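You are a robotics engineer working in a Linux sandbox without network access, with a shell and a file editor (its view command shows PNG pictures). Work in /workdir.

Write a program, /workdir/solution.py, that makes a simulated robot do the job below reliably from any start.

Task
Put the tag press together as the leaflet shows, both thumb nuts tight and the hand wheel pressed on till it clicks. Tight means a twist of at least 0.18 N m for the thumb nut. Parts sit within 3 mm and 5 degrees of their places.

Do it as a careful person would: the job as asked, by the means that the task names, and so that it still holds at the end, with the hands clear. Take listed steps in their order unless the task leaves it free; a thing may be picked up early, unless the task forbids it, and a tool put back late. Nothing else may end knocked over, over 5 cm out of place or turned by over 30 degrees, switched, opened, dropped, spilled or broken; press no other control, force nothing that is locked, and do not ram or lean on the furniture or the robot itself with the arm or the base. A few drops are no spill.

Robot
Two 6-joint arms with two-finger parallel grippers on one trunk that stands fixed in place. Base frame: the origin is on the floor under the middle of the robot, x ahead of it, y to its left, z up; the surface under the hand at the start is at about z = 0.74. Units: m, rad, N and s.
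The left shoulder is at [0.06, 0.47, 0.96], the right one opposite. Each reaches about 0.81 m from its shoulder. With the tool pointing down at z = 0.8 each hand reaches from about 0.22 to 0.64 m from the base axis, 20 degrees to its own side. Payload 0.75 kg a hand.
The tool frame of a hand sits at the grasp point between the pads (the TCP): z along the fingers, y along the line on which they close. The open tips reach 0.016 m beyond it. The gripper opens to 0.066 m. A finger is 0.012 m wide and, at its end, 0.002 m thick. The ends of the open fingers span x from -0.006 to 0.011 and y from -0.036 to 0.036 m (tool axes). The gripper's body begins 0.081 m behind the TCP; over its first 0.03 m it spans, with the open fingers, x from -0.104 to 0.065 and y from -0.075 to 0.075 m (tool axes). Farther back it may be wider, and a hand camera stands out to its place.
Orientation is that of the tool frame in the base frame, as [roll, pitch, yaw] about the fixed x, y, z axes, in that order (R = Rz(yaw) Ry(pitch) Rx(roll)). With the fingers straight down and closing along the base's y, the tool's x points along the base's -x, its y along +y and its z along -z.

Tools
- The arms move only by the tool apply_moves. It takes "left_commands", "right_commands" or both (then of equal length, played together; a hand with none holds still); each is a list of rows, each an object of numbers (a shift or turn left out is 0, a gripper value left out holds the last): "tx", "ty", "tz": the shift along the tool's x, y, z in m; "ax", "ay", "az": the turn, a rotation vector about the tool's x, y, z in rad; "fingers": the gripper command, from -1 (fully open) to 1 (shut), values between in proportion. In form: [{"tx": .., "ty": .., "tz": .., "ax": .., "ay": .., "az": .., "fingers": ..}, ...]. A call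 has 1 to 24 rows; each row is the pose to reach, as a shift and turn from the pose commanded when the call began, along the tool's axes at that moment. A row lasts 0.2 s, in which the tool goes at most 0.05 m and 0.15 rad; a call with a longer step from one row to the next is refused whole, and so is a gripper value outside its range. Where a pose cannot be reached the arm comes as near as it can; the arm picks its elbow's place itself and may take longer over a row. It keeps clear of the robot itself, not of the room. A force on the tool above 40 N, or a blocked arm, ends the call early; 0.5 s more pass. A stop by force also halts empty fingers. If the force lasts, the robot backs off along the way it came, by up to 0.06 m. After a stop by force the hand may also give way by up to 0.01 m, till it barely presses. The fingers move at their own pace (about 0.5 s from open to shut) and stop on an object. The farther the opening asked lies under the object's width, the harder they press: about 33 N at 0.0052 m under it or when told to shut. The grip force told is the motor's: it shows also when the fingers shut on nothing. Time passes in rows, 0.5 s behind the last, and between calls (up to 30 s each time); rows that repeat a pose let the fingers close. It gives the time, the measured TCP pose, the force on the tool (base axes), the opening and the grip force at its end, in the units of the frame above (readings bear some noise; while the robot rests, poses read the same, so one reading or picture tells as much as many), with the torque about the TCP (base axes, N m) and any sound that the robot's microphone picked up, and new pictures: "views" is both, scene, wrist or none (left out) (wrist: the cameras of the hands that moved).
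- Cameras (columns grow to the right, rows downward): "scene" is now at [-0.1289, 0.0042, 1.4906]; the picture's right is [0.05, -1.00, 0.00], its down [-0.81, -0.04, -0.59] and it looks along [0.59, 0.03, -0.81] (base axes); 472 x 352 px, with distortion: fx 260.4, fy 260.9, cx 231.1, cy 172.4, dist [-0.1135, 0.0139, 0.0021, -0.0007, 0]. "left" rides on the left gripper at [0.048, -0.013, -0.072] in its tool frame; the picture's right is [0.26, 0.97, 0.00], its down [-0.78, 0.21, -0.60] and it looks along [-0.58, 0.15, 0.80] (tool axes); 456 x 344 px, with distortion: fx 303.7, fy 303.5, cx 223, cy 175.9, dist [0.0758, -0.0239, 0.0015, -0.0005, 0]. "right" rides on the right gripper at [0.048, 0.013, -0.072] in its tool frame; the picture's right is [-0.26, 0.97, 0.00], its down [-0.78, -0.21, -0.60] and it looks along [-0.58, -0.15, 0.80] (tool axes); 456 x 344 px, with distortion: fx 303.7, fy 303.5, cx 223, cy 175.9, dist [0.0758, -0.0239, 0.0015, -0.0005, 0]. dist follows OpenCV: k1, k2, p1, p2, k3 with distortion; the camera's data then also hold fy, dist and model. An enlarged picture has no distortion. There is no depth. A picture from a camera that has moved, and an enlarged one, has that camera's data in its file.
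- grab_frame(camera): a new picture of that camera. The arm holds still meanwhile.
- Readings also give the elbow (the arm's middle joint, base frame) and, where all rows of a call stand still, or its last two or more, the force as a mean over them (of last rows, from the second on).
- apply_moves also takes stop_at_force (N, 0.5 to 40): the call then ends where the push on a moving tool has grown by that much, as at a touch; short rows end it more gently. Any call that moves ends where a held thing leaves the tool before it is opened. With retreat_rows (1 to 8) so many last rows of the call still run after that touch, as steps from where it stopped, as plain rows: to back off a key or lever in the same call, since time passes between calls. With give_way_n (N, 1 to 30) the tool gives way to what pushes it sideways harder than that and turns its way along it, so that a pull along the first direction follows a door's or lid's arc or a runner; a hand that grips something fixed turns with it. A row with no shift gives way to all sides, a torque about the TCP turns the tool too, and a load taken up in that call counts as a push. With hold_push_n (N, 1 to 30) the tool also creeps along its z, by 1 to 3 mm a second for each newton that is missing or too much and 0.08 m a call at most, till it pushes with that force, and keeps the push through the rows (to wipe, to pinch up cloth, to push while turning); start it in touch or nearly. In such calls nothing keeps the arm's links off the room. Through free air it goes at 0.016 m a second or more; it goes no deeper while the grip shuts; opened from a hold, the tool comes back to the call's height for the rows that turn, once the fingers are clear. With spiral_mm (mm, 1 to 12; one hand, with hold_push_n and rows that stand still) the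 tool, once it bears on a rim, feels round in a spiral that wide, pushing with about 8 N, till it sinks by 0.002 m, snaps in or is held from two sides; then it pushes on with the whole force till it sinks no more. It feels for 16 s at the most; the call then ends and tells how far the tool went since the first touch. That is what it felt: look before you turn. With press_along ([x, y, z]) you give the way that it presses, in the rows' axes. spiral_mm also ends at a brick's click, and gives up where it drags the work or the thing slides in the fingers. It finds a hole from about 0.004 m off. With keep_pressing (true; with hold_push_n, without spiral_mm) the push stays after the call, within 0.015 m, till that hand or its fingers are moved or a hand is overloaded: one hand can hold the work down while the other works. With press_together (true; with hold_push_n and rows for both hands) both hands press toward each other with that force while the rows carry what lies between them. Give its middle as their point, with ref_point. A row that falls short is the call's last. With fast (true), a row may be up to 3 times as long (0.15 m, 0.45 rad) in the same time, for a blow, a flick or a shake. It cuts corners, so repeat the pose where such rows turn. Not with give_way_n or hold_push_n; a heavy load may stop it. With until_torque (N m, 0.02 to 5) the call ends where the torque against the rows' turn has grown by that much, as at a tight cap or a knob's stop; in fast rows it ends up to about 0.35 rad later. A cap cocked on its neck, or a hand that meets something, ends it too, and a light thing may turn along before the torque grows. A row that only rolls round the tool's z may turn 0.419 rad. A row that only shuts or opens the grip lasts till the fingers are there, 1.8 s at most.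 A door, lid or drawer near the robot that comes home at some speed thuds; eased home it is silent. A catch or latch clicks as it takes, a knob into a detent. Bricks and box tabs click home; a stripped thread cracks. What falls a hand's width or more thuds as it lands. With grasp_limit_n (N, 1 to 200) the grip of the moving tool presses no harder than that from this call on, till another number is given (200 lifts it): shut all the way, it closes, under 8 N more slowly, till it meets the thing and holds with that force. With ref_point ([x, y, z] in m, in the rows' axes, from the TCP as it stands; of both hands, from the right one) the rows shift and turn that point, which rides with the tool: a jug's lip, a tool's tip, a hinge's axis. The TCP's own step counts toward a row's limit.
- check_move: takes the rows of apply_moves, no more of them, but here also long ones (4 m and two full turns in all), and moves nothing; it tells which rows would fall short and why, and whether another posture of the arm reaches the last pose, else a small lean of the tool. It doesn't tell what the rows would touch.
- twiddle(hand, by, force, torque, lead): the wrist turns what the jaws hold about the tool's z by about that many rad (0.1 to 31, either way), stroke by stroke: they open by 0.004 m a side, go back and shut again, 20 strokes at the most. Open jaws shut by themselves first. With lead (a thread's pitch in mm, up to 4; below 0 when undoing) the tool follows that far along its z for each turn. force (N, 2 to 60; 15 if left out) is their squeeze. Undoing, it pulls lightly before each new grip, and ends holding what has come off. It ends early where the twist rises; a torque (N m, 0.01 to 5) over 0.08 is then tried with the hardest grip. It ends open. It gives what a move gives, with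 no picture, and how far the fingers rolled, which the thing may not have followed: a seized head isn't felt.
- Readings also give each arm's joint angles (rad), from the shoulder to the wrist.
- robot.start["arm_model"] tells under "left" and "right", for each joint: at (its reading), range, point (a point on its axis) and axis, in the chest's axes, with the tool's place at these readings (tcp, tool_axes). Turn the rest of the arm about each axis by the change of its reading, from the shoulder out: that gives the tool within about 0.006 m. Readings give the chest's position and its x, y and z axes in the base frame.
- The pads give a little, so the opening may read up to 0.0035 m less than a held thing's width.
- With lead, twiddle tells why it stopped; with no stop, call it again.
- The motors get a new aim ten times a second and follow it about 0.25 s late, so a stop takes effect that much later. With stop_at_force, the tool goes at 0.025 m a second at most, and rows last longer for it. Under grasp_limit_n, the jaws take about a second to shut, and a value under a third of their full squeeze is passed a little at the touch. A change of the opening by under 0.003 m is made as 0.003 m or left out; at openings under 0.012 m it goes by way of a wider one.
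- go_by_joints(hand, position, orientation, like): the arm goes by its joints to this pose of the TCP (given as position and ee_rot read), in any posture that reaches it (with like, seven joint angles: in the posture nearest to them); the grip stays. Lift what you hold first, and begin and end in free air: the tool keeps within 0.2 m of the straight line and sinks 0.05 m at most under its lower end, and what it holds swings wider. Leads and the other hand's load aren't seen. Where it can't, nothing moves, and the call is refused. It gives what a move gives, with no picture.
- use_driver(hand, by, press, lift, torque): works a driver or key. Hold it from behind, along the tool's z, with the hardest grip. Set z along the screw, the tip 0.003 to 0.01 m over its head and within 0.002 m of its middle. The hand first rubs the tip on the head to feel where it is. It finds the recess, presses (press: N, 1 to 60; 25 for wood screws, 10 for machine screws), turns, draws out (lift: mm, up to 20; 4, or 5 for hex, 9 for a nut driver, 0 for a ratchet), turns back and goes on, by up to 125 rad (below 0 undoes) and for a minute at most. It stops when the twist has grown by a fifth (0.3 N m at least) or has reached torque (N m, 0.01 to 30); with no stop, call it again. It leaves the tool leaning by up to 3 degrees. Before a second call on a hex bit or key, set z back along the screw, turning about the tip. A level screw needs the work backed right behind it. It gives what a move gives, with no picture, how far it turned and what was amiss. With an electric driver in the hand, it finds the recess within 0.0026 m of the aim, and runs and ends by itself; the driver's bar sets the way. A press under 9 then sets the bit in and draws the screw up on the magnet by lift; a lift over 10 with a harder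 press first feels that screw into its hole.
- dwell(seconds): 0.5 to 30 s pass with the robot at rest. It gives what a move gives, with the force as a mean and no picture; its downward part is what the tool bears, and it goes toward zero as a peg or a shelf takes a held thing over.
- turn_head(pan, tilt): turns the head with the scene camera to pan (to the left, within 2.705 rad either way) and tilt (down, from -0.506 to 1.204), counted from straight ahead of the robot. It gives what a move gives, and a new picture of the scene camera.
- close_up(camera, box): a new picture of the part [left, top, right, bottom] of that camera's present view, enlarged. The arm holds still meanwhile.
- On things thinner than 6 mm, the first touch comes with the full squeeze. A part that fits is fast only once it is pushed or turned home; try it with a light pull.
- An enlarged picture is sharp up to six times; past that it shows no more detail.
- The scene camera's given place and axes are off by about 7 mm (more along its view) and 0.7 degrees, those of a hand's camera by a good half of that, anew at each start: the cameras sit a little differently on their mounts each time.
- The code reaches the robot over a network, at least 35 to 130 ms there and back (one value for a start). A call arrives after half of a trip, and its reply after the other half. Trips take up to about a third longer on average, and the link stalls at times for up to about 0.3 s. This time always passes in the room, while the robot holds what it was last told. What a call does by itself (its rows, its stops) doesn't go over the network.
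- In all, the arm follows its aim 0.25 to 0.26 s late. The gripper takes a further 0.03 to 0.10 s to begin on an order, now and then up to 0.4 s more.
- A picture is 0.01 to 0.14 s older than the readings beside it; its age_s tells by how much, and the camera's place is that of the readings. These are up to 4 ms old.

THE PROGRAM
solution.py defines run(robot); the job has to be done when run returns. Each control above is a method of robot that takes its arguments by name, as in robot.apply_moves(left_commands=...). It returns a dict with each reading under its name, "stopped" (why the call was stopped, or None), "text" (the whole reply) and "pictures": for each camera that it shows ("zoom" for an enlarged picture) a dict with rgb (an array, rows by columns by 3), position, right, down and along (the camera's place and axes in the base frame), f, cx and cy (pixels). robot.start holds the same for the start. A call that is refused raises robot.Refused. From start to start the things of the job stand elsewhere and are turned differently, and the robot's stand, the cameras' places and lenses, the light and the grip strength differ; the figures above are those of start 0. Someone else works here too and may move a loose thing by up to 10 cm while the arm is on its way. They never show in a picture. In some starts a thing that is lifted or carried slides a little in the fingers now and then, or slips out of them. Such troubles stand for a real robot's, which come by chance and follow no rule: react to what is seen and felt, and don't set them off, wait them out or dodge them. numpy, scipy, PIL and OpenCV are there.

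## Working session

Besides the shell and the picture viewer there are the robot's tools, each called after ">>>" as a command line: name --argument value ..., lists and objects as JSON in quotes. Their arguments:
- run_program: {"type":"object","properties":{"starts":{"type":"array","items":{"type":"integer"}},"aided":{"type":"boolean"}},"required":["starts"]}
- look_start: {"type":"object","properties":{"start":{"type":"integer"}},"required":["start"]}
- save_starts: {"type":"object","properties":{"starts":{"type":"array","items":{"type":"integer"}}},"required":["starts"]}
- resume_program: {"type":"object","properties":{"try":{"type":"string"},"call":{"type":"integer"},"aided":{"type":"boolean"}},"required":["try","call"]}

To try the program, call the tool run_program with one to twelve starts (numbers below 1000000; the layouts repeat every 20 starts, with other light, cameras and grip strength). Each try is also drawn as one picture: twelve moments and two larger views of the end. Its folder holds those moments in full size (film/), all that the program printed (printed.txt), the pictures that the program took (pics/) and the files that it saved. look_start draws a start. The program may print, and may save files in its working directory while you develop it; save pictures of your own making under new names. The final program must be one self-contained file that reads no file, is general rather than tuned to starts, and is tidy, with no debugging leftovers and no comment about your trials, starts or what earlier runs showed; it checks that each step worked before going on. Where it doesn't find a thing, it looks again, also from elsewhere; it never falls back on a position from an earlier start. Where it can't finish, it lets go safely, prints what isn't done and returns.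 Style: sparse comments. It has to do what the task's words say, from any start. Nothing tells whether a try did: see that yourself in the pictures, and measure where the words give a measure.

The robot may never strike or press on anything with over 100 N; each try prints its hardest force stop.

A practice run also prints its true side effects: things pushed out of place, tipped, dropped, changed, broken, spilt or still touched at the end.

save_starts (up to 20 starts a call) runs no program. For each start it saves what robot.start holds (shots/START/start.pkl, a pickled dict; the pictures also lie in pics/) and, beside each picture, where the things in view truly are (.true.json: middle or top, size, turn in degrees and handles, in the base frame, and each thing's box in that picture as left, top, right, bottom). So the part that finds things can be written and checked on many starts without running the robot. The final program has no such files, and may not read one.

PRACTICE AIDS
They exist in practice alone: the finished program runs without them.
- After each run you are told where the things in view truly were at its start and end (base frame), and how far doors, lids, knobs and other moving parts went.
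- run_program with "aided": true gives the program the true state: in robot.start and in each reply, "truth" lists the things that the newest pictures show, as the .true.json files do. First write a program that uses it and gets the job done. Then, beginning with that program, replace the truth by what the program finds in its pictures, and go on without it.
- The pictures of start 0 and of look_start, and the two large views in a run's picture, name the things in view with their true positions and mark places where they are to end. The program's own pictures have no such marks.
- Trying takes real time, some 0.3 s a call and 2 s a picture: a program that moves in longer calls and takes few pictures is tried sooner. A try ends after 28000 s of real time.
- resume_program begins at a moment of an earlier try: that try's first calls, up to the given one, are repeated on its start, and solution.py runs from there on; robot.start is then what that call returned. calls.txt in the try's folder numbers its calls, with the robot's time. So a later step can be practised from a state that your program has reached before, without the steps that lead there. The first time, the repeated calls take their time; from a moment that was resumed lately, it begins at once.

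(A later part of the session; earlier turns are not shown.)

```bash
cd /workdir && awk '/^CHECKPOINT 445 /{f=1} f{print} /^CHECKPOINT 548/{exit}' runs/053_start67/notes.txt | grep -v "travel" | cut -c1-130 | head -90
```

```text
CHECKPOINT 445 t 864.60 cpu 108.47 16:49:03
===== a thumb nut is not in its place
PLAN thumb nut right 3.50 1 seat [ 20. -43. 123.] grip [  1.44   0.39  13.88 168.77  22.22 -45.22] tool [  89.03 -249.4    21.38  
track 0.54 1364 [-0.68  0.87  0.    0.    0.    0.51]
  locate 0.69 180 other 0.71 177 True
  lying 0.66 0.71 [-1.14  0.65  0.75  0.55  0.42 -2.07]
  [s149_locate] 0.66 180 [ 1.  -0.4 -1.  -0.3 -0.6  2.8]
  lying 0.62 0.64 [-0.64  0.27  0.5   0.23  0.84 -0.  ]
  [s150_locate] 0.62 177 [ 0.3 -0.1 -0.5 -0.  -0.2  3.8]
  approach [-0.28  0.8  -1.53 -0.19 -0.05 -0.03] [-10.56  -6.18   3.11]
GRASP thumb nut miss [-0.28  0.8  -1.53 -0.19 -0.05 -0.03] after [-0.83  0.75 -1.43 -0.13 -0.16 -0.14] width 26.00 27 33.30
  [s151_hold] 0.59 0.63 129 [-1.2 -0.5  1.5  0.  -0.5  0.1]
sight_near 219.50 [-2.47 -0.   -4.34  0.    0.    0.  ]
  [s152_sight] 0.57 166 [-1.7  0.3  0.3 -0.3  0.8 -0.2]
  [s153_hold] 0.60 0.61 128 [-0.1 -0.1  0.4 -0.2 -0.1  0.1]
  [s154_sight] 0.55 153 [-0.3 -0.4  0.  -0.2  0.1 -0.1]
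    feed 11.00 False [ 1.54  0.62 10.48  0.33 -0.17 -0.2 ] [13.31 12.75 -0.21]
    feed 2.00 False [ 0.98  0.06  4.99  0.27 -0.29  0.04] [-2.83 -2.64  3.19]
    feed 2.00 True [ 1.05 -0.07  5.03  0.31 -0.02 -0.04] [-8.66 -8.2   6.12]
  [s155_hold] 0.62 0.62 129 [-0.   0.   0.1 -0.  -0.3 -0.1]
  [s156_sight] 0.60 141 [ 0.6 -0.1 -0.5 -0.3 -0.3  0.1]
  held up 1 4.89 [ 1.34 -0.24] aimed [0. 0.]
    feed 11.00 False [ 1.2  -0.18 14.97  0.41 -0.24  0.19] [11.73 10.44 -0.48]
    feed 11.00 True [-2.23 -3.09  5.19 -0.87  0.83 -0.16] [-7.06 -7.74  4.91]
    feed 2.00 False [ 0.24 -0.28  5.48  0.05 -0.04 -0.03] [1.17 1.11 2.62]
    feed 2.00 True [-0.04 -0.64  5.03  0.1  -0.23 -0.13] [-3.46 -4.04  6.91]
  held up 2 5.03 [-0.04 -0.64] aimed [-0.25  0.  ]
    feed 2.00 False [ 1.43  0.6   6.94  0.29 -0.6  -0.06] [2.05 2.41 3.33]
    feed 2.00 True [ 1.2   0.4   5.    0.29 -0.44 -0.12] [2.07 1.66 7.61]
  held up 3 5.00 [1.2 0.4] aimed [-0.5   0.75]
    feed 11.00 False [ 0.15  0.4  11.6   0.08 -0.08  0.01] [12.8  11.91 -1.03]
    feed 2.00 False [-0.36  0.39  5.02  0.24 -0.1  -0.03] [-8.62 -9.18  2.38]
    feed 2.00 True [-0.26  0.42  4.96  0.34 -0.17 -0.31] [-1.56 -1.55  8.45]
  [s157_hold] 0.60 0.61 128 [-0.  -0.   0.  -0.3 -0.2  0.1]
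  [s158_sight] 0.56 143 [-0.3 -0.7 -0.2 -0.3  0.1 -0. ]
  held up 4 4.93 [-0.    0.72] aimed [-0.75  0.5 ]
    feed 11.00 False [-0.7  -0.24 13.97  0.17 -0.22 -0.04] [-0.22 -0.19  2.07]
    feed 11.00 True [-2.91 -2.63  5.16 -0.49  0.34  0.03] [1.14 0.22 5.84]
    feed 2.00 False [ 0.24  0.88  5.96  0.41 -0.48 -0.01] [-2.44 -2.34  1.77]
    feed 2.00 True [ 0.35  0.41  4.88  0.56 -0.49 -0.07] [ 7.2   7.51 10.23]
  held up 5 4.88 [0.35 0.41] aimed [-1.  -0.5]
    feed 11.00 False [ 0.53  0.27 15.22  0.29 -0.35 -0.15] [-0.77 -1.01  2.09]
    feed 11.00 True [-3.01 -2.09  4.88 -0.27  0.38  0.24] [6.21 6.94 7.28]
    feed 2.00 False [-0.9   0.16  4.78  0.39 -0.18  0.19] [-8.53 -8.18  0.61]
    feed 2.00 True [ 0.03  0.6   4.75  0.49 -0.4  -0.13] [-9.45 -9.57  4.07]
  held up 6 4.75 [0.03 0.6 ] aimed [-1.   -0.75]
    feed 11.00 False [ 0.22  0.7  14.93  0.41 -0.32 -0.21] [12.28 12.65 -0.09]
    feed 11.00 True [-3.24 -3.15  7.23 -0.44  0.54 -0.18] [5.26 5.81 0.15]
    feed 2.00 False [-1.57 -1.32  4.98  0.1   0.17 -0.1 ] [-7.73 -7.06  3.81]
    feed 2.00 True [-0.11 -0.14  4.89  0.41 -0.17 -0.15] [-5.76 -5.22  8.9 ]
  [s159_hold] 0.62 0.62 129 [ 0.   0.1 -0.2 -0.1 -0.2 -0.1]
  [s160_sight] 0.58 150 [ 0.2  0.2 -0.3 -0.2  0.1  0.1]
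  held up 7 4.96 [-0.46 -0.61] aimed [-0.5  -1.25]
    feed 11.00 False [ 0.86  0.96 12.94  0.11 -0.38 -0.02] [3.97 3.75 3.02]
    feed 2.00 False [ 0.43  1.94  5.33  0.23 -0.26 -0.1 ] [1.69 1.48 2.92]
    feed 2.00 True [ 0.48  2.06  4.93 -0.08 -0.01 -0.02] [-9.15 -9.31  6.24]
  held up 8 4.93 [0.48 2.06] aimed [0.   1.75]
    feed 11.00 False [-2.02  1.01 12.79  0.23 -0.04  0.02] [2.52 2.74 3.08]
    feed 2.00 False [-1.55  1.61  5.03  0.04  0.1   0.  ] [-0.4  -0.83  4.67]
    feed 2.00 True [-1.08  2.04  5.01  0.04 -0.29  0.12] [-0.97 -1.07  9.19]
  held up 9 5.01 [-1.08  2.04] aimed [-1.5   1.25]
    feed 11.00 False [-0.89 -2.07 13.26  0.06 -0.03  0.02] [-1.03 -0.34  2.27]
    feed 2.00 False [-0.39 -1.93  4.95  0.06 -0.03  0.03] [2.25 2.86 4.22]
    feed 2.00 True [ 0.44 -1.11  5.    0.14 -0.19 -0.04] [-10.12  -9.59   6.63]
  [s161_hold] 0.61 0.62 129 [-0.  0.  0.  0. -0.  0.]
  [s162_sight] 0.59 143 [ 0.1 -0.6 -0.4 -0.4 -0.   0.1]
  held up 10 4.85 [ 0.55 -0.95] aimed [ 0.5 -2. ]
track 0.55 1362 [-0.05 -0.01  0.   -0.    0.   -0.03]
sight_near 224.50 [-2.41 -0.04 -4.38  0.    0.    0.  ]
  [s163_sight] 0.56 172 [-1.1  0.   0.   0.1  0.6 -0.2]
  [s164_hold] 0.63 0.63 129 [-0.   0.  -0.  -0.2  0.2  0. ]
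  [s165_sight] 0.56 162 [-0.7 -0.3 -0.3 -0.1  0.3 -0. ]
    feed 11.00 False [-0.61 -1.27 11.88  0.29 -0.15 -0.2 ] [15.08 13.9  -0.44]
    feed 2.00 False [ 0.62 -1.08  5.41  0.37 -0.7  -0.15] [1.01 0.14 5.26]
    feed 2.00 True [ 0.45 -1.17  5.5   0.1  -0.32 -0.25] [-7.73 -8.61  5.61]
  held up 11 5.50 [ 0.45 -1.17] aimed [-2.    0.25]
    feed 11.00 False [-2.26 -0.92 10.98 -0.06  0.08 -0.08] [14.14 12.88 -0.36]
    feed 2.00 False [-1.07 -0.15  5.47  0.05 -0.28  0.03] [1.55 1.14 5.22]
    feed 2.00 True [-0.97 -0.13  5.59  0.14 -0.29 -0.11] [-4.65 -5.31  8.08]
  held up 12 5.59 [-0.97 -0.13] aimed [-2.25  0.25]
    feed 2.00 False [ 2.05 -0.19  5.4   0.21 -0.22 -0.19] [-3.85 -3.5   3.54]
    feed 2.00 True [ 2.29 -0.11  5.3   0.21 -0.28  0.31] [ 4.81  5.04 10.5 ]
  [s166_hold] 0.62 0.62 129 [ 0.  -0.1 -0.   0.2 -0.2 -0.1]
  [s167_sight] 0.56 133 [ 0.9 -0.4 -0.4 -0.4 -0.4  0.2]
  held up 13 4.83 [ 2.37 -0.35] aimed [ 2.  -1.5]
    feed 11.00 False [-3.34 -3.24  5.8  -0.74  0.69  0.32] [-10.01 -10.72  -0.39]
    feed 2.00 False [ 0.45 -0.17  4.88  0.3  -0.39 -0.16] [6.14 4.9  5.72]
    feed 2.00 True [ 0.56 -0.05  5.01  0.38 -0.48 -0.21] [5.49 4.83 8.56]
  held up 14 5.01 [ 0.56 -0.05] aimed [-2.25  0.5 ]
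    feed 11.00 False [-2.11 -0.55 11.89  0.03 -0.09 -0.12] [2.6  1.87 3.39]
```

```bash
cd /workdir && awk '/^CHECKPOINT 671 /{f=1} f{print} /^CHECKPOINT 865/{exit}' runs/053_start78/notes.txt | grep -v "travel" | cut -c1-170 | sed 's/  */ /g' | tail -42; awk '/^CHECKPOINT 352 /{f=1} f{print} /^CHECKPOINT 536/{exit}' runs/053_start55/notes.txt | grep -v "travel" | cut -c1-170 | sed 's/  */ /g' | tail -22
```

```text
stroke 120.29 120.23 [-2.92 -0.78 1.03 0.27 -0.32 0.14] [ -8.06 -12.46 2.67] [ 0.29 -0.12 0.14] 26.80 1391.40
 [s226_nut] 0.66 163 [ 0.4 0.2 0.1 0. 0. -1.2] [-2.5 2.5 -1.5 -0.8 0.2 -1.2]
 [s227_nut] 0.66 163 [-0.2 0.1 -0.1 0. 0. -0.4] [-1.1 -1.7 -2.3 0.1 -0.1 -0.7]
 [s228_nut] 0.63 163 [ 0.1 -0.2 0.1 0. 0. -0.3] [ 0.8 0.2 -0.8 -0.3 -0. -0.2]
stroke 119.93 118.08 [-2.53 -1.39 1. 0.1 -0.5 0.07] [ -5.49 -10.62 1.39] [ 0.41 -0.24 0.17] 25.80 1409.70
 [s229_nut] 0.65 163 [-0. 0.2 0.2 0. 0. -1.2] [ 2.7 0.5 0.7 -0.6 0.2 -1. ]
stroke 119.69 118.85 [-2.74 -1.45 1.51 0.63 0.02 0.22] [ -8.04 -12.78 3.64] [0.34 0. 0.1 ] 26.40 1421.50
 [s230_nut] 0.65 162 [ 0.2 0. -0.2 0.1 0. 0.4] [-2.3 3.3 -3.4 -0.2 0.2 0.6]
 [s231_nut] 0.64 162 [-0.5 0.2 -0.1 0. 0. 0.6] [-2. -2.3 -1.6 0.7 -0.1 0.2]
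 [s232_nut] 0.63 162 [ 0.4 -0.3 0.3 0. 0. -0.5] [ 0.2 -0.1 0.2 -0.1 0.2 -0.4]
stroke 119.27 120.47 [-2.38 -1.58 1.19 0.19 -0.37 0.4 ] [ -6.61 -11.01 2.35] [ 0.29 -0.13 0.14] 26.80 1439.40
 [s233_nut] 0.67 162 [-0.1 0.2 -0. 0. 0. -1. ] [-0.8 0.3 -0.4 -0.1 0. -1. ]
stroke 118.84 119.05 [-2.77 -1.47 1.65 0.24 0.13 0.1 ] [ -8.8 -13.86 3.08] [ 0.44 -0.1 0.13] 25.60 1450.80
 [s234_nut] 0.60 160 [ 0.3 -0.6 0.1 0. 0. -1.1] [-3. 4.4 3.5 -1.3 0.3 -1. ]
 [s235_nut] 0.64 161 [-0.4 0.3 -0.3 0. 0. -0.2] [ 0.3 -0.8 -0.3 0.3 -0.1 -0.6]
stroke 118.32 118.78 [-2.77 -1.25 1.31 0.06 -0.56 -0. ] [ -6.06 -10.36 5.69] [0.33 0. 0.13] 26.20 1472.80
 [s236_nut] 0.63 161 [ 0.2 0.1 -0.1 0. 0. 2.2] [-2.7 1.2 -3.5 1.2 -0.2 1.7]
 [s237_nut] 0.63 162 [-0.4 -0.1 0.3 0.1 0. 0.4] [-2.1 -2. -0.9 0.4 -0.2 0. ]
stroke 118.09 122.60 [-2.46 -0.62 1.02 0.13 -1.06 -0.04] [-2.47 -4.64 10.32] [ 0.05 -0.05 0.14] 26.80 1490.30
 [s238_nut] 0.66 162 [ 0.2 0.3 -0.2 0. 0. -1. ] [-4.6 -1.9 -9.1 0.3 -0.9 -1.1]
 [s239_nut] 0.67 161 [ 0.2 0.1 0.2 0. 0. -0.9] [ 1. -1.6 0.3 -0.4 0.1 -0.4]
stroke 117.58 118.08 [-2.67 -0.9 0.88 -0.06 -0.9 -0.32] [-3.62 -6.59 8.42] [0.12 0.1 0.18] 25.60 1509.20
 [s240_nut] 0.64 162 [ 0.1 0.4 0.1 0. 0. -0.4] [-5.8 -3.3 -6.8 0.9 -0.9 -0.9]
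 [s241_nut] 0.66 161 [-0.1 -0.4 -0.1 0. 0. -0.2] [-2.8 -2.3 -4.3 0.2 -0.2 -0.7]
 [s242_nut] 0.64 159 [ 0.3 0. -0.1 0. 0. -1.2] [ 2.4 0.9 0.9 -0.8 0.2 -0.8]
stroke 117.01 118.19 [-2.04 -1.33 0.8 0.18 -0.52 0.21] [ -7.28 -11.31 6.26] [0.06 0.08 0.18] 26.20 1530.40
 [s243_nut] 0.67 161 [-0.5 0.7 0.1 0. 0. 1.6] [-5.5 -1.5 -5.5 1.6 -0.6 1.1]
 [s244_nut] 0.68 161 [ 0.1 -0.4 -0.2 0. 0. 0.8] [-2.1 -3.1 -4. 0.9 -0.2 0.3]
 [s245_nut] 0.64 160 [ 0.2 0.1 0.2 0. 0. -0.4] [ 1. 0.1 0.1 -0. 0. -0.4]
stroke 116.74 121.97 [-2.62 -0.98 1.07 0.32 -0.65 0.28] [ -8.47 -14.51 4.13] [0. 0.2 0.13] 26.80 1551.50
 [s246_nut] 0.68 160 [-0.3 0.1 0.1 0. 0. -1.1] [-1.4 0.9 0. -0.2 0. -1.3]
 said right ['stopped in row 6 (right hand): the torque grew by the amount asked; the commanded pose is now the measured one']
stroke 116.39 24.77 [ 0.14 -0.4 -0.16 -0.24 0.17 0.08] [-4.01 -5.03 -1.41] [0.19 0.05 0.21] 25.60 1562.60
 [s247_nut] 0.59 159 [ 0.6 -0.2 -0.2 -0. 0. -1.8] [-2.5 5.3 -0.2 -1.2 0.1 -1.7]
 [s248_nut] 0.61 159 [ 0.1 0.6 0. -0. -0. 0.3] [ 0.3 2.9 0.9 -0.1 0.3 0.3]
 [s249_nut] 0.64 159 [-0. -0.4 0.1 -0. -0. -0.1] [-1.8 0.4 -0.6 -0.1 -0.1 -0.4]
 said right ['stopped in row 4 (right hand): the torque grew by the amount asked; the commanded pose is now the measured one']
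stroke 116.20 10.00 [ 0.02 -0.29 0.18 1.12 -0.19 0.88] [1.96 1.09 2.14] [-0.13 0.19 0.17] 25.80 1578.70
 lying 0.67 0.69 [-0.31 -0.52 0.4 -0.63 -0.21 -0.42]
 [s250_locate] 0.67 159 [ 0.9 0.8 -1.1 0.3 0. -0. ]
NUT True [-27.17 56.54 115.08 0.25 -0.1 52.54]
CHECKPOINT 865 t 1582.20 cpu 157.53 17:08:38
 [s162_nut] 0.57 172 [-0. -0.3 0. 0. -0. -4.9] [-8.8 -0.9 -8.7 -1.9 -1.1 -4.4]
 [s163_nut] 0.56 176 [ 0.2 0.2 0.2 0. -0. -2.5] [-0.6 -2.2 -3.1 -1.3 -0. -2.1]
 [s164_nut] 0.58 181 [ 0.3 -0.1 -0.1 0. -0. -0.1] [ 1.2 -1.2 0.4 0.1 0.1 0.3]
stroke 116.86 112.40 [-0.42 -0.53 0.58 0.29 -0.42 -0.12] [-6.22 -9.98 9.57] [0.38 0.17 0.14] 25.50 922.30
 [s165_nut] 0.58 173 [-0.3 -0.2 -0. 0. -0. -1.9] [-8.3 1.2 -7.7 -1.1 -0.9 -2. ]
 [s166_nut] 0.56 183 [ 0.1 -0.2 0. 0. -0. 0.5] [ 2.3 -1.7 1.3 0.7 0.1 0.8]
 [s167_nut] 0.56 177 [ 0.2 0.1 -0.1 0. -0. 0.4] [-1. -1.6 -1.9 0.7 -0. 0.1]
stroke 116.35 119.00 [-0.52 -0.38 0.57 0.56 -0.29 0.04] [-11.02 -15.58 6.34] [ 0.15 -0.05 0.09] 26.60 951.00
 [s168_nut] 0.59 173 [-0. -0.1 -0.2 0.1 0. 0.7] [-8.8 0.5 -5.1 0.7 -0.3 -0.2]
 [s169_nut] 0.58 179 [-0.1 -0. 0.2 0.1 -0. 1. ] [-1.1 -0.3 0.9 0.4 -0.1 0.8]
 said right ['stopped in row 8 (right hand): the torque grew by the amount asked; the commanded pose is now the measured one']
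stroke 116.01 35.50 [-0.08 -0.29 -0.7 -1.27 -0.3 -2.25] [-0.9 -1.45 -0.54] [0.09 0.24 0.18] 26.60 964.00
 [s170_nut] 0.62 188 [ 0.4 -0.1 -0. 0. -0. 1.3] [0.6 3. 4.2 0.2 0.1 1.6]
 [s171_nut] 0.58 177 [-0. 0.2 0.1 0.1 -0. 0.3] [-0.8 -0.4 -2.2 0.4 0.4 0.2]
 [s172_nut] 0.58 177 [-0. -0.2 -0.1 0. -0. 0.2] [-1.6 -2.7 -1.9 0.5 -0. -0. ]
 said right ['stopped in row 3 (right hand): the torque grew by the amount asked; the commanded pose is now the measured one']
stroke 115.97 5.00 [ 1.03 -0.51 -0.62 -1.48 -0.13 -2.26] [3.76 1.47 2.32] [ 0.02 -0.16 -0.11] 26.30 982.00
 [s173_sight] 0.25 340 [ 3.1 -0.5 -2.1 1.1 0.3 -0.1]
 lying 0.58 0.59 [ 0.08 -1.2 0.69 -0.82 0.1 2.8 ]
 [s174_locate] 0.58 178 [-0.3 1. -0.8 0.5 -0.3 4.6]
NUT True [ 20.09 -50.04 115.17 0.18 -0.6 87.62]
CHECKPOINT 536 t 985.20 cpu 114.78 16:50:51
```

```bash
cd /workdir && awk '/^CHECKPOINT 671 /{f=1} f{print} /^CHECKPOINT 865/{exit}' runs/053_start78/notes.txt | cut -c1-170 | sed 's/  */ /g' | head -36; echo; awk '/^CHECKPOINT 352 /{f=1} f{print} /^CHECKPOINT 536/{exit}' runs/053_start55/notes.txt | cut -c1-170 | sed 's/  */ /g' | head -30
```

```text
CHECKPOINT 671 t 1231.30 cpu 148.16 16:58:32
===== a thumb nut is not tight
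SWEEP right 120.00 [ -19.61 41.56 136.88 -125.61 96.39 33.66]
travel right [ -6.3 -8.13 170.68 -125.61 96.39 33.66] height 165
 [s203_locate] 0.66 178 [ 0. 5.4 -1.4 1.3 0.7 1. ]
travel right [ -16.38 29.49 158.53 -125.61 96.39 33.66] height 0
 [s204_locate] 0.67 177 [-0.1 -1.6 0.6 -0.1 -0. 1.5]
 [s205_nut] 0.53 177 [-0.1 -0.7 1. 0. -0. 0.6] [ 4.2 -0.4 1.2 0.2 0.2 1. ]
 [s206_nut] 0.57 177 [-0.3 -0.6 0.2 0. 0. 0.4] [-2.6 -2.6 -2.5 0.6 0. 0. ]
 [s207_nut] 0.55 177 [ 0.4 -0.3 0.1 0. -0. -1.7] [ 0.4 1.5 3. -1. -0. -1.5]
stroke 123.57 121.90 [-1.02 -2.18 3.74 0.06 -0.24 0.07] [-5.56 -9.83 1.54] [ 0.29 -0.15 0.17] 25.80 1257.80
 [s208_nut] 0.59 177 [-0.1 0.4 0. 0. -0. -0.9] [ 0.3 0.2 2. -0.5 -0. -0.8]
stroke 123.16 119.09 [-2.64 -2.25 1.56 0.35 -0.28 0.24] [ -6.48 -10.29 4.22] [ 0.22 -0.12 0.1 ] 26.20 1269.50
 [s209_nut] 0.59 177 [ 0.1 0.3 -0.3 0. -0. 1. ] [-3.5 0.8 -2.7 0.8 -0.5 0.8]
 [s210_nut] 0.60 177 [-0.3 -0.4 -0.1 0. -0. 0.8] [-4.4 -2. -3.1 0.8 -0.1 0.5]
 [s211_nut] 0.59 177 [ 0. 0.1 0.1 0. -0. -0.2] [-1.9 0.6 -0.1 0. -0.2 -0.2]
stroke 122.52 121.62 [-3.09 -2.43 1.66 0.36 -0.21 0.08] [ -7.03 -11.44 3.81] [ 0.4 -0.13 0.08] 26.80 1287.40
 [s212_nut] 0.60 177 [-0.1 0.3 -0. 0. -0. -0.9] [-2.6 1.6 -1.2 -0.5 -0.2 -1.1]
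 [s213_nut] 0.62 177 [-0.5 -0.5 -0.2 0. 0. -0.4] [-2.4 -1.4 -2. 0.1 0.1 -0.4]
 [s214_nut] 0.59 177 [ 0.2 0.1 0.3 0. -0. 0.4] [-0.5 -1.4 -0.9 0.8 -0.1 0.4]
stroke 122.20 119.18 [-3.33 -1.88 1.63 0.45 -0.02 0.48] [ -7.76 -12.21 2.76] [ 0.27 -0.18 0.12] 25.60 1306.00
 [s215_nut] 0.61 177 [ 0.3 -0. -0.2 0. 0. -2.9] [-0.4 3.4 -1.2 -1.9 0.1 -2.2]
 [s216_nut] 0.60 177 [-0.2 -0.2 0.3 0. 0. -0.5] [ 1.6 -0.2 0.6 -0.5 0.3 -0.7]
stroke 121.88 116.58 [-2.95 -1.71 1.58 0.22 -0.16 0.15] [ -7.41 -11.73 2.9 ] [ 0.27 -0.07 0.09] 26.40 1321.80
 [s217_nut] 0.60 177 [0.1 0.4 0.1 0. 0. 0.1] [-1.9 1.7 -0.9 -0.2 -0. 0.1]
stroke 121.56 120.08 [-2.66 -2.22 1.37 0.53 -0.32 -0.09] [-10.15 -14.45 4.31] [ 0.31 -0.06 0.16] 26.80 1333.10
 [s218_nut] 0.50 177 [-0.4 -0.7 0.3 -0. -0. 3.3] [-5. 2.7 2.8 1.5 0.2 1.9]
 [s219_nut] 0.62 177 [-0.1 0.4 -0.2 0. 0. 7.1] [-3.9 -0.5 -1.3 3.8 -0.2 5.7]
 [s220_nut] 0.52 177 [ 0.5 2. 0. 0. -0. 1.4] [1.4 5.8 0.8 0.5 0.1 1.2]
stroke 121.27 131.80 [ 7.07 1.44 -2.92 0.15 0.98 -0.26] [-15.35 -18.53 -3.8 ] [0.38 0.18 0.11] 25.80 1356.80
 [s221_nut] 0.65 160 [-8.4 7.4 -0.2 0. 0. -1.9] [ 6.3 -5. -6.7 -1.3 0.4 -1.6]
 [s222_nut] 0.64 164 [-0. 0. 0.1 0. 0. -0.5] [ 0.6 -0.3 0.7 -0. 0.1 -0.5]
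stroke 120.72 117.66 [-2.7 -1.6 0.92 0.33 -0.16 0.24] [ -8.33 -13.02 3.73] [ 0.26 -0.02 0.1 ] 26.40 1372.80
 [s223_nut] 0.62 162 [-0.1 0.1 -0.1 0. 0. 0.4] [-1.4 3.1 2.4 -0.1 0.2 0.3]
 [s224_nut] 0.65 163 [-0.1 -0. 0. 0. 0. -0. ] [-1.9 -2. -3.1 0.4 -0.2 -0.3]
 [s225_nut] 0.64 164 [-0.1 -0. 0. 0. 0. -0.1] [-0. -1.1 -1.3 0.3 -0.1 -0.1]

CHECKPOINT 352 t 625.20 cpu 105.85 16:40:37
===== a thumb nut is not tight
SWEEP right 120.00 [ 20.57 -45.14 136.72 -122.3 93.84 38.56]
travel right [ 34.69 -97.81 165.68 -122.3 93.84 38.56] height 165
 [s127_sight] 0.46 613 [-0.4 0.4 0.7 0.1 0.1 0. ]
 [s128_locate] 0.59 185 [-0.7 2.1 -0.7 0.8 0. -0.2]
travel right [ 24.28 -58.99 157.2 -122.3 93.84 38.56] height 0
 [s129_sight] 0.47 289 [-0.8 -0.4 -0.2 -0.2 0.2 -0.2]
 [s130_locate] 0.60 173 [ 0.3 -0.5 0.2 0.5 -0. -2.1]
 [s131_nut] 0.59 182 [ 0.4 -1.8 0.5 0.1 -0. 2.6] [ 1.4 -1. 0.7 1.5 0.4 1.9]
stroke 122.96 120.28 [-0.31 0.49 0.23 -0.04 -0.14 0.14] [ -7.29 -13.58 2. ] [0.43 0.06 0.21] 26.60 644.00
 [s132_nut] 0.56 181 [ 0.2 0.2 0.6 0. -0. 0.9] [ 0.6 0.1 -1.8 0.7 0.1 0.8]
stroke 123.10 120.89 [-0.52 -0.47 0.7 0.09 -0.09 -0.01] [ -9.14 -15.74 3.39] [0.29 0. 0.08] 25.90 656.20
 [s133_nut] 0.57 173 [-0. -0.5 -0.2 0. -0. -1.4] [-7.1 0.1 -1.8 -0.5 -0.4 -1.8]
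 [s134_nut] 0.56 183 [ 0.1 -0.1 0.1 0. -0. 0.9] [ 1.2 -1. 0.1 0.8 0. 1. ]
stroke 122.60 119.56 [-0.68 -0.37 0.38 0.25 -0. 0.12] [ -7.19 -12.1 3.07] [0.16 0.16 0.13] 26.30 672.10
 [s135_nut] 0.55 175 [-0. -0.1 0.1 0. -0. -0.1] [-2.3 0.8 -2.4 -0.2 -0. -0.3]
 [s136_nut] 0.56 177 [-0. -0.4 0.1 0.1 0. 0. ] [-1.5 -0.8 -1.9 0.4 0. -0.1]
 [s137_nut] 0.59 184 [ 0.1 0.1 -0.1 0.1 -0. 0.2] [ 0.8 1.2 0.8 0.1 -0. 0.3]
stroke 122.34 120.22 [-0.32 -1.03 0.53 0.37 0.11 -0.02] [ -9.52 -16.3 4.15] [0.33 0.03 0.12] 26.60 693.00
 [s138_nut] 0.57 173 [-0.2 -0.1 -0.1 0. -0. -1.7] [-4.7 2. -4. -1.1 -0.2 -1.8]
 [s139_nut] 0.58 179 [ 0. -0.1 -0. 0. -0. 0.1] [ 0.5 -1.1 0.4 0.2 0.1 0.5]
stroke 121.81 118.37 [-0.62 -0.79 0.39 0.45 0.02 0.04] [ -8.25 -14.11 2.36] [ 0.46 -0.17 0.17] 25.50 709.30
 [s140_nut] 0.57 178 [-0.2 -1. -0.1 0. -0. -1.4] [-0.2 0.7 -0.7 -0.9 0.3 -0.8]
stroke 121.31 118.63 [-0.5 -0.49 0.51 0.14 0. -0.2 ] [-10.1 -16.41 3.85] [0.32 0.15 0.16] 26.60 722.10
 [s141_nut] 0.54 173 [-0.3 0.1 0.1 0.1 -0. -0.2] [-5.5 1.8 -2.8 -0.2 -0.4 -0.9]
 [s142_nut] 0.55 175 [ 0.2 -0.3 -0. 0. -0. 0.9] [-2.3 -2. -2. 1. 0. 0.4]
 [s143_nut] 0.57 180 [ 0.1 -0. -0.1 0. -0. 0.4] [-0.2 -0.7 -0.8 0.8 0.1 0.3]
stroke 120.86 121.09 [-0.6 -0.95 0.77 0.16 0.07 0.12] [ -8.69 -14.35 2.97] [0.2 0.08 0.15] 26.60 741.90
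 [s144_nut] 0.55 172 [ 0.3 -1.2 -0.1 0.1 -0. -2.7] [-4.5 -0.4 -1.8 -1.4 -0.2 -2.6]
```

```bash
cd /workdir && ls -t exp | head -50 | tr '\n' ' '; ls runs | sed 's/_start.*//' | uniq | tr '\n' ' '; grep -l "until_torque" exp/*; grep -h -A1 "torque grew" runs/053_*/notes.txt | grep stroke | sed 's/  */ /g; s/\[ /[/g' | awk '{print $2, $3, $(NF-4), $(NF-3), $(NF-2), $(NF-1)}' | tr '\n' '|' | cut -c1-2200
```

```text
nothing.py until_bridge.py drop2.py w16.py w15.py w14.py w13.py w12.py drop.py dr1.py w11.py w10.py w9.py r1.py c1.py w3.py w2.py w1.py n3.py s2.py s1.py n2.py n1.py m1.py k1.py e6.py e5.py e4.py e3.py e2.py base.py e1.py 001 003 004 005 006 007 008 009 010 011 012 013 014 015 016 017 018 019 020 021 022 023 024 025 026 027 028 029 030 031 032 033 034 035 036 037 038 039 040 041 042 043 044 045 046 047 048 049 050 051 052 053 exp/n3.py
116.01 35.50 [0.09 0.24 0.18] 26.60|115.97 5.00 [0.02 -0.16 -0.11] 26.30|115.58 85.61 [0.41 0.23 0.19] 26.60|115.09 10.00 [0.15 0.09 0.21] 25.50|116.04 90.14 [0.23 0.05 0.05] 25.60|115.77 5.00 0.19 0.2 ] 26.80|115.58 145.52 [-0.27 -0.26 0.11] 25.70|115.02 15.00 [0.01 0.17 0.13] 25.70|115.94 85.62 [0.26 -0.14 0.09] 25.90|115.67 5.00 [0.17 -0.09 0.27] 26.90|115.77 24.80 [-0.05 -0.19 0.05] 26.20|115.28 5.00 [-0.15 -0.17 -0.02] 26.20|115.84 90.26 0.12 0.1 ] 26.60|115.60 10.00 [-0.02 0.33 0.15] 25.60|115.82 125.28 0.2 0. ] 25.90|115.52 10.00 [-0.1 0.21 0.36] 25.60|115.86 111.02 [0.06 -0.35 0.08] 25.80|115.24 10.00 [-0.14 -0.03 0.25] 25.80|116.76 96.85 [0.03 -0.1 0.18] 25.80|116.84 15.00 0.07 0.1 ] 25.80|115.68 65.08 [0.33 0.02 0.31] 26.60|115.69 10.00 [-0.07 0.23 0.17] 25.60|115.74 24.68 [-0.23 0.36 0.03] 26.60|115.86 5.00 [-0.29 0.24 0.09] 26.60|116.03 75.55 [0.29 0.32 0.13] 26.70|115.91 10.00 [0.14 -0.12 0.11] 25.70|115.72 34.52 [-0.08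 -0.19 0.01] 25.70|115.84 5.00 [0.04 0.03 0.12] 25.70|115.50 85.52 [-0.16 0.45 0.21] 25.90|115.11 25.00 [-0.23 0.24 0.02] 25.60|116.22 120.80 [0.38 0.14 0.09] 25.90|116.09 25.00 [0.01 0.15 0.17] 25.60|115.61 59.26 [-0.03 0.28 0.24] 25.80|115.51 5.00 [-0.14 0.19 0.21] 26.90|116.45 34.51 [-0.05 -0.32 0.07] 25.70|116.41 5.00 [0.18 -0.26 0.02] 26.50|115.02 40.66 [-0.05 0.15 0.17] 25.60|114.64 5.00 [-0.08 -0.37 -0.02] 26.20|116.39 24.77 [0.19 0.05 0.21] 25.60|116.20 10.00 [-0.13 0.19 0.17] 25.80|
```

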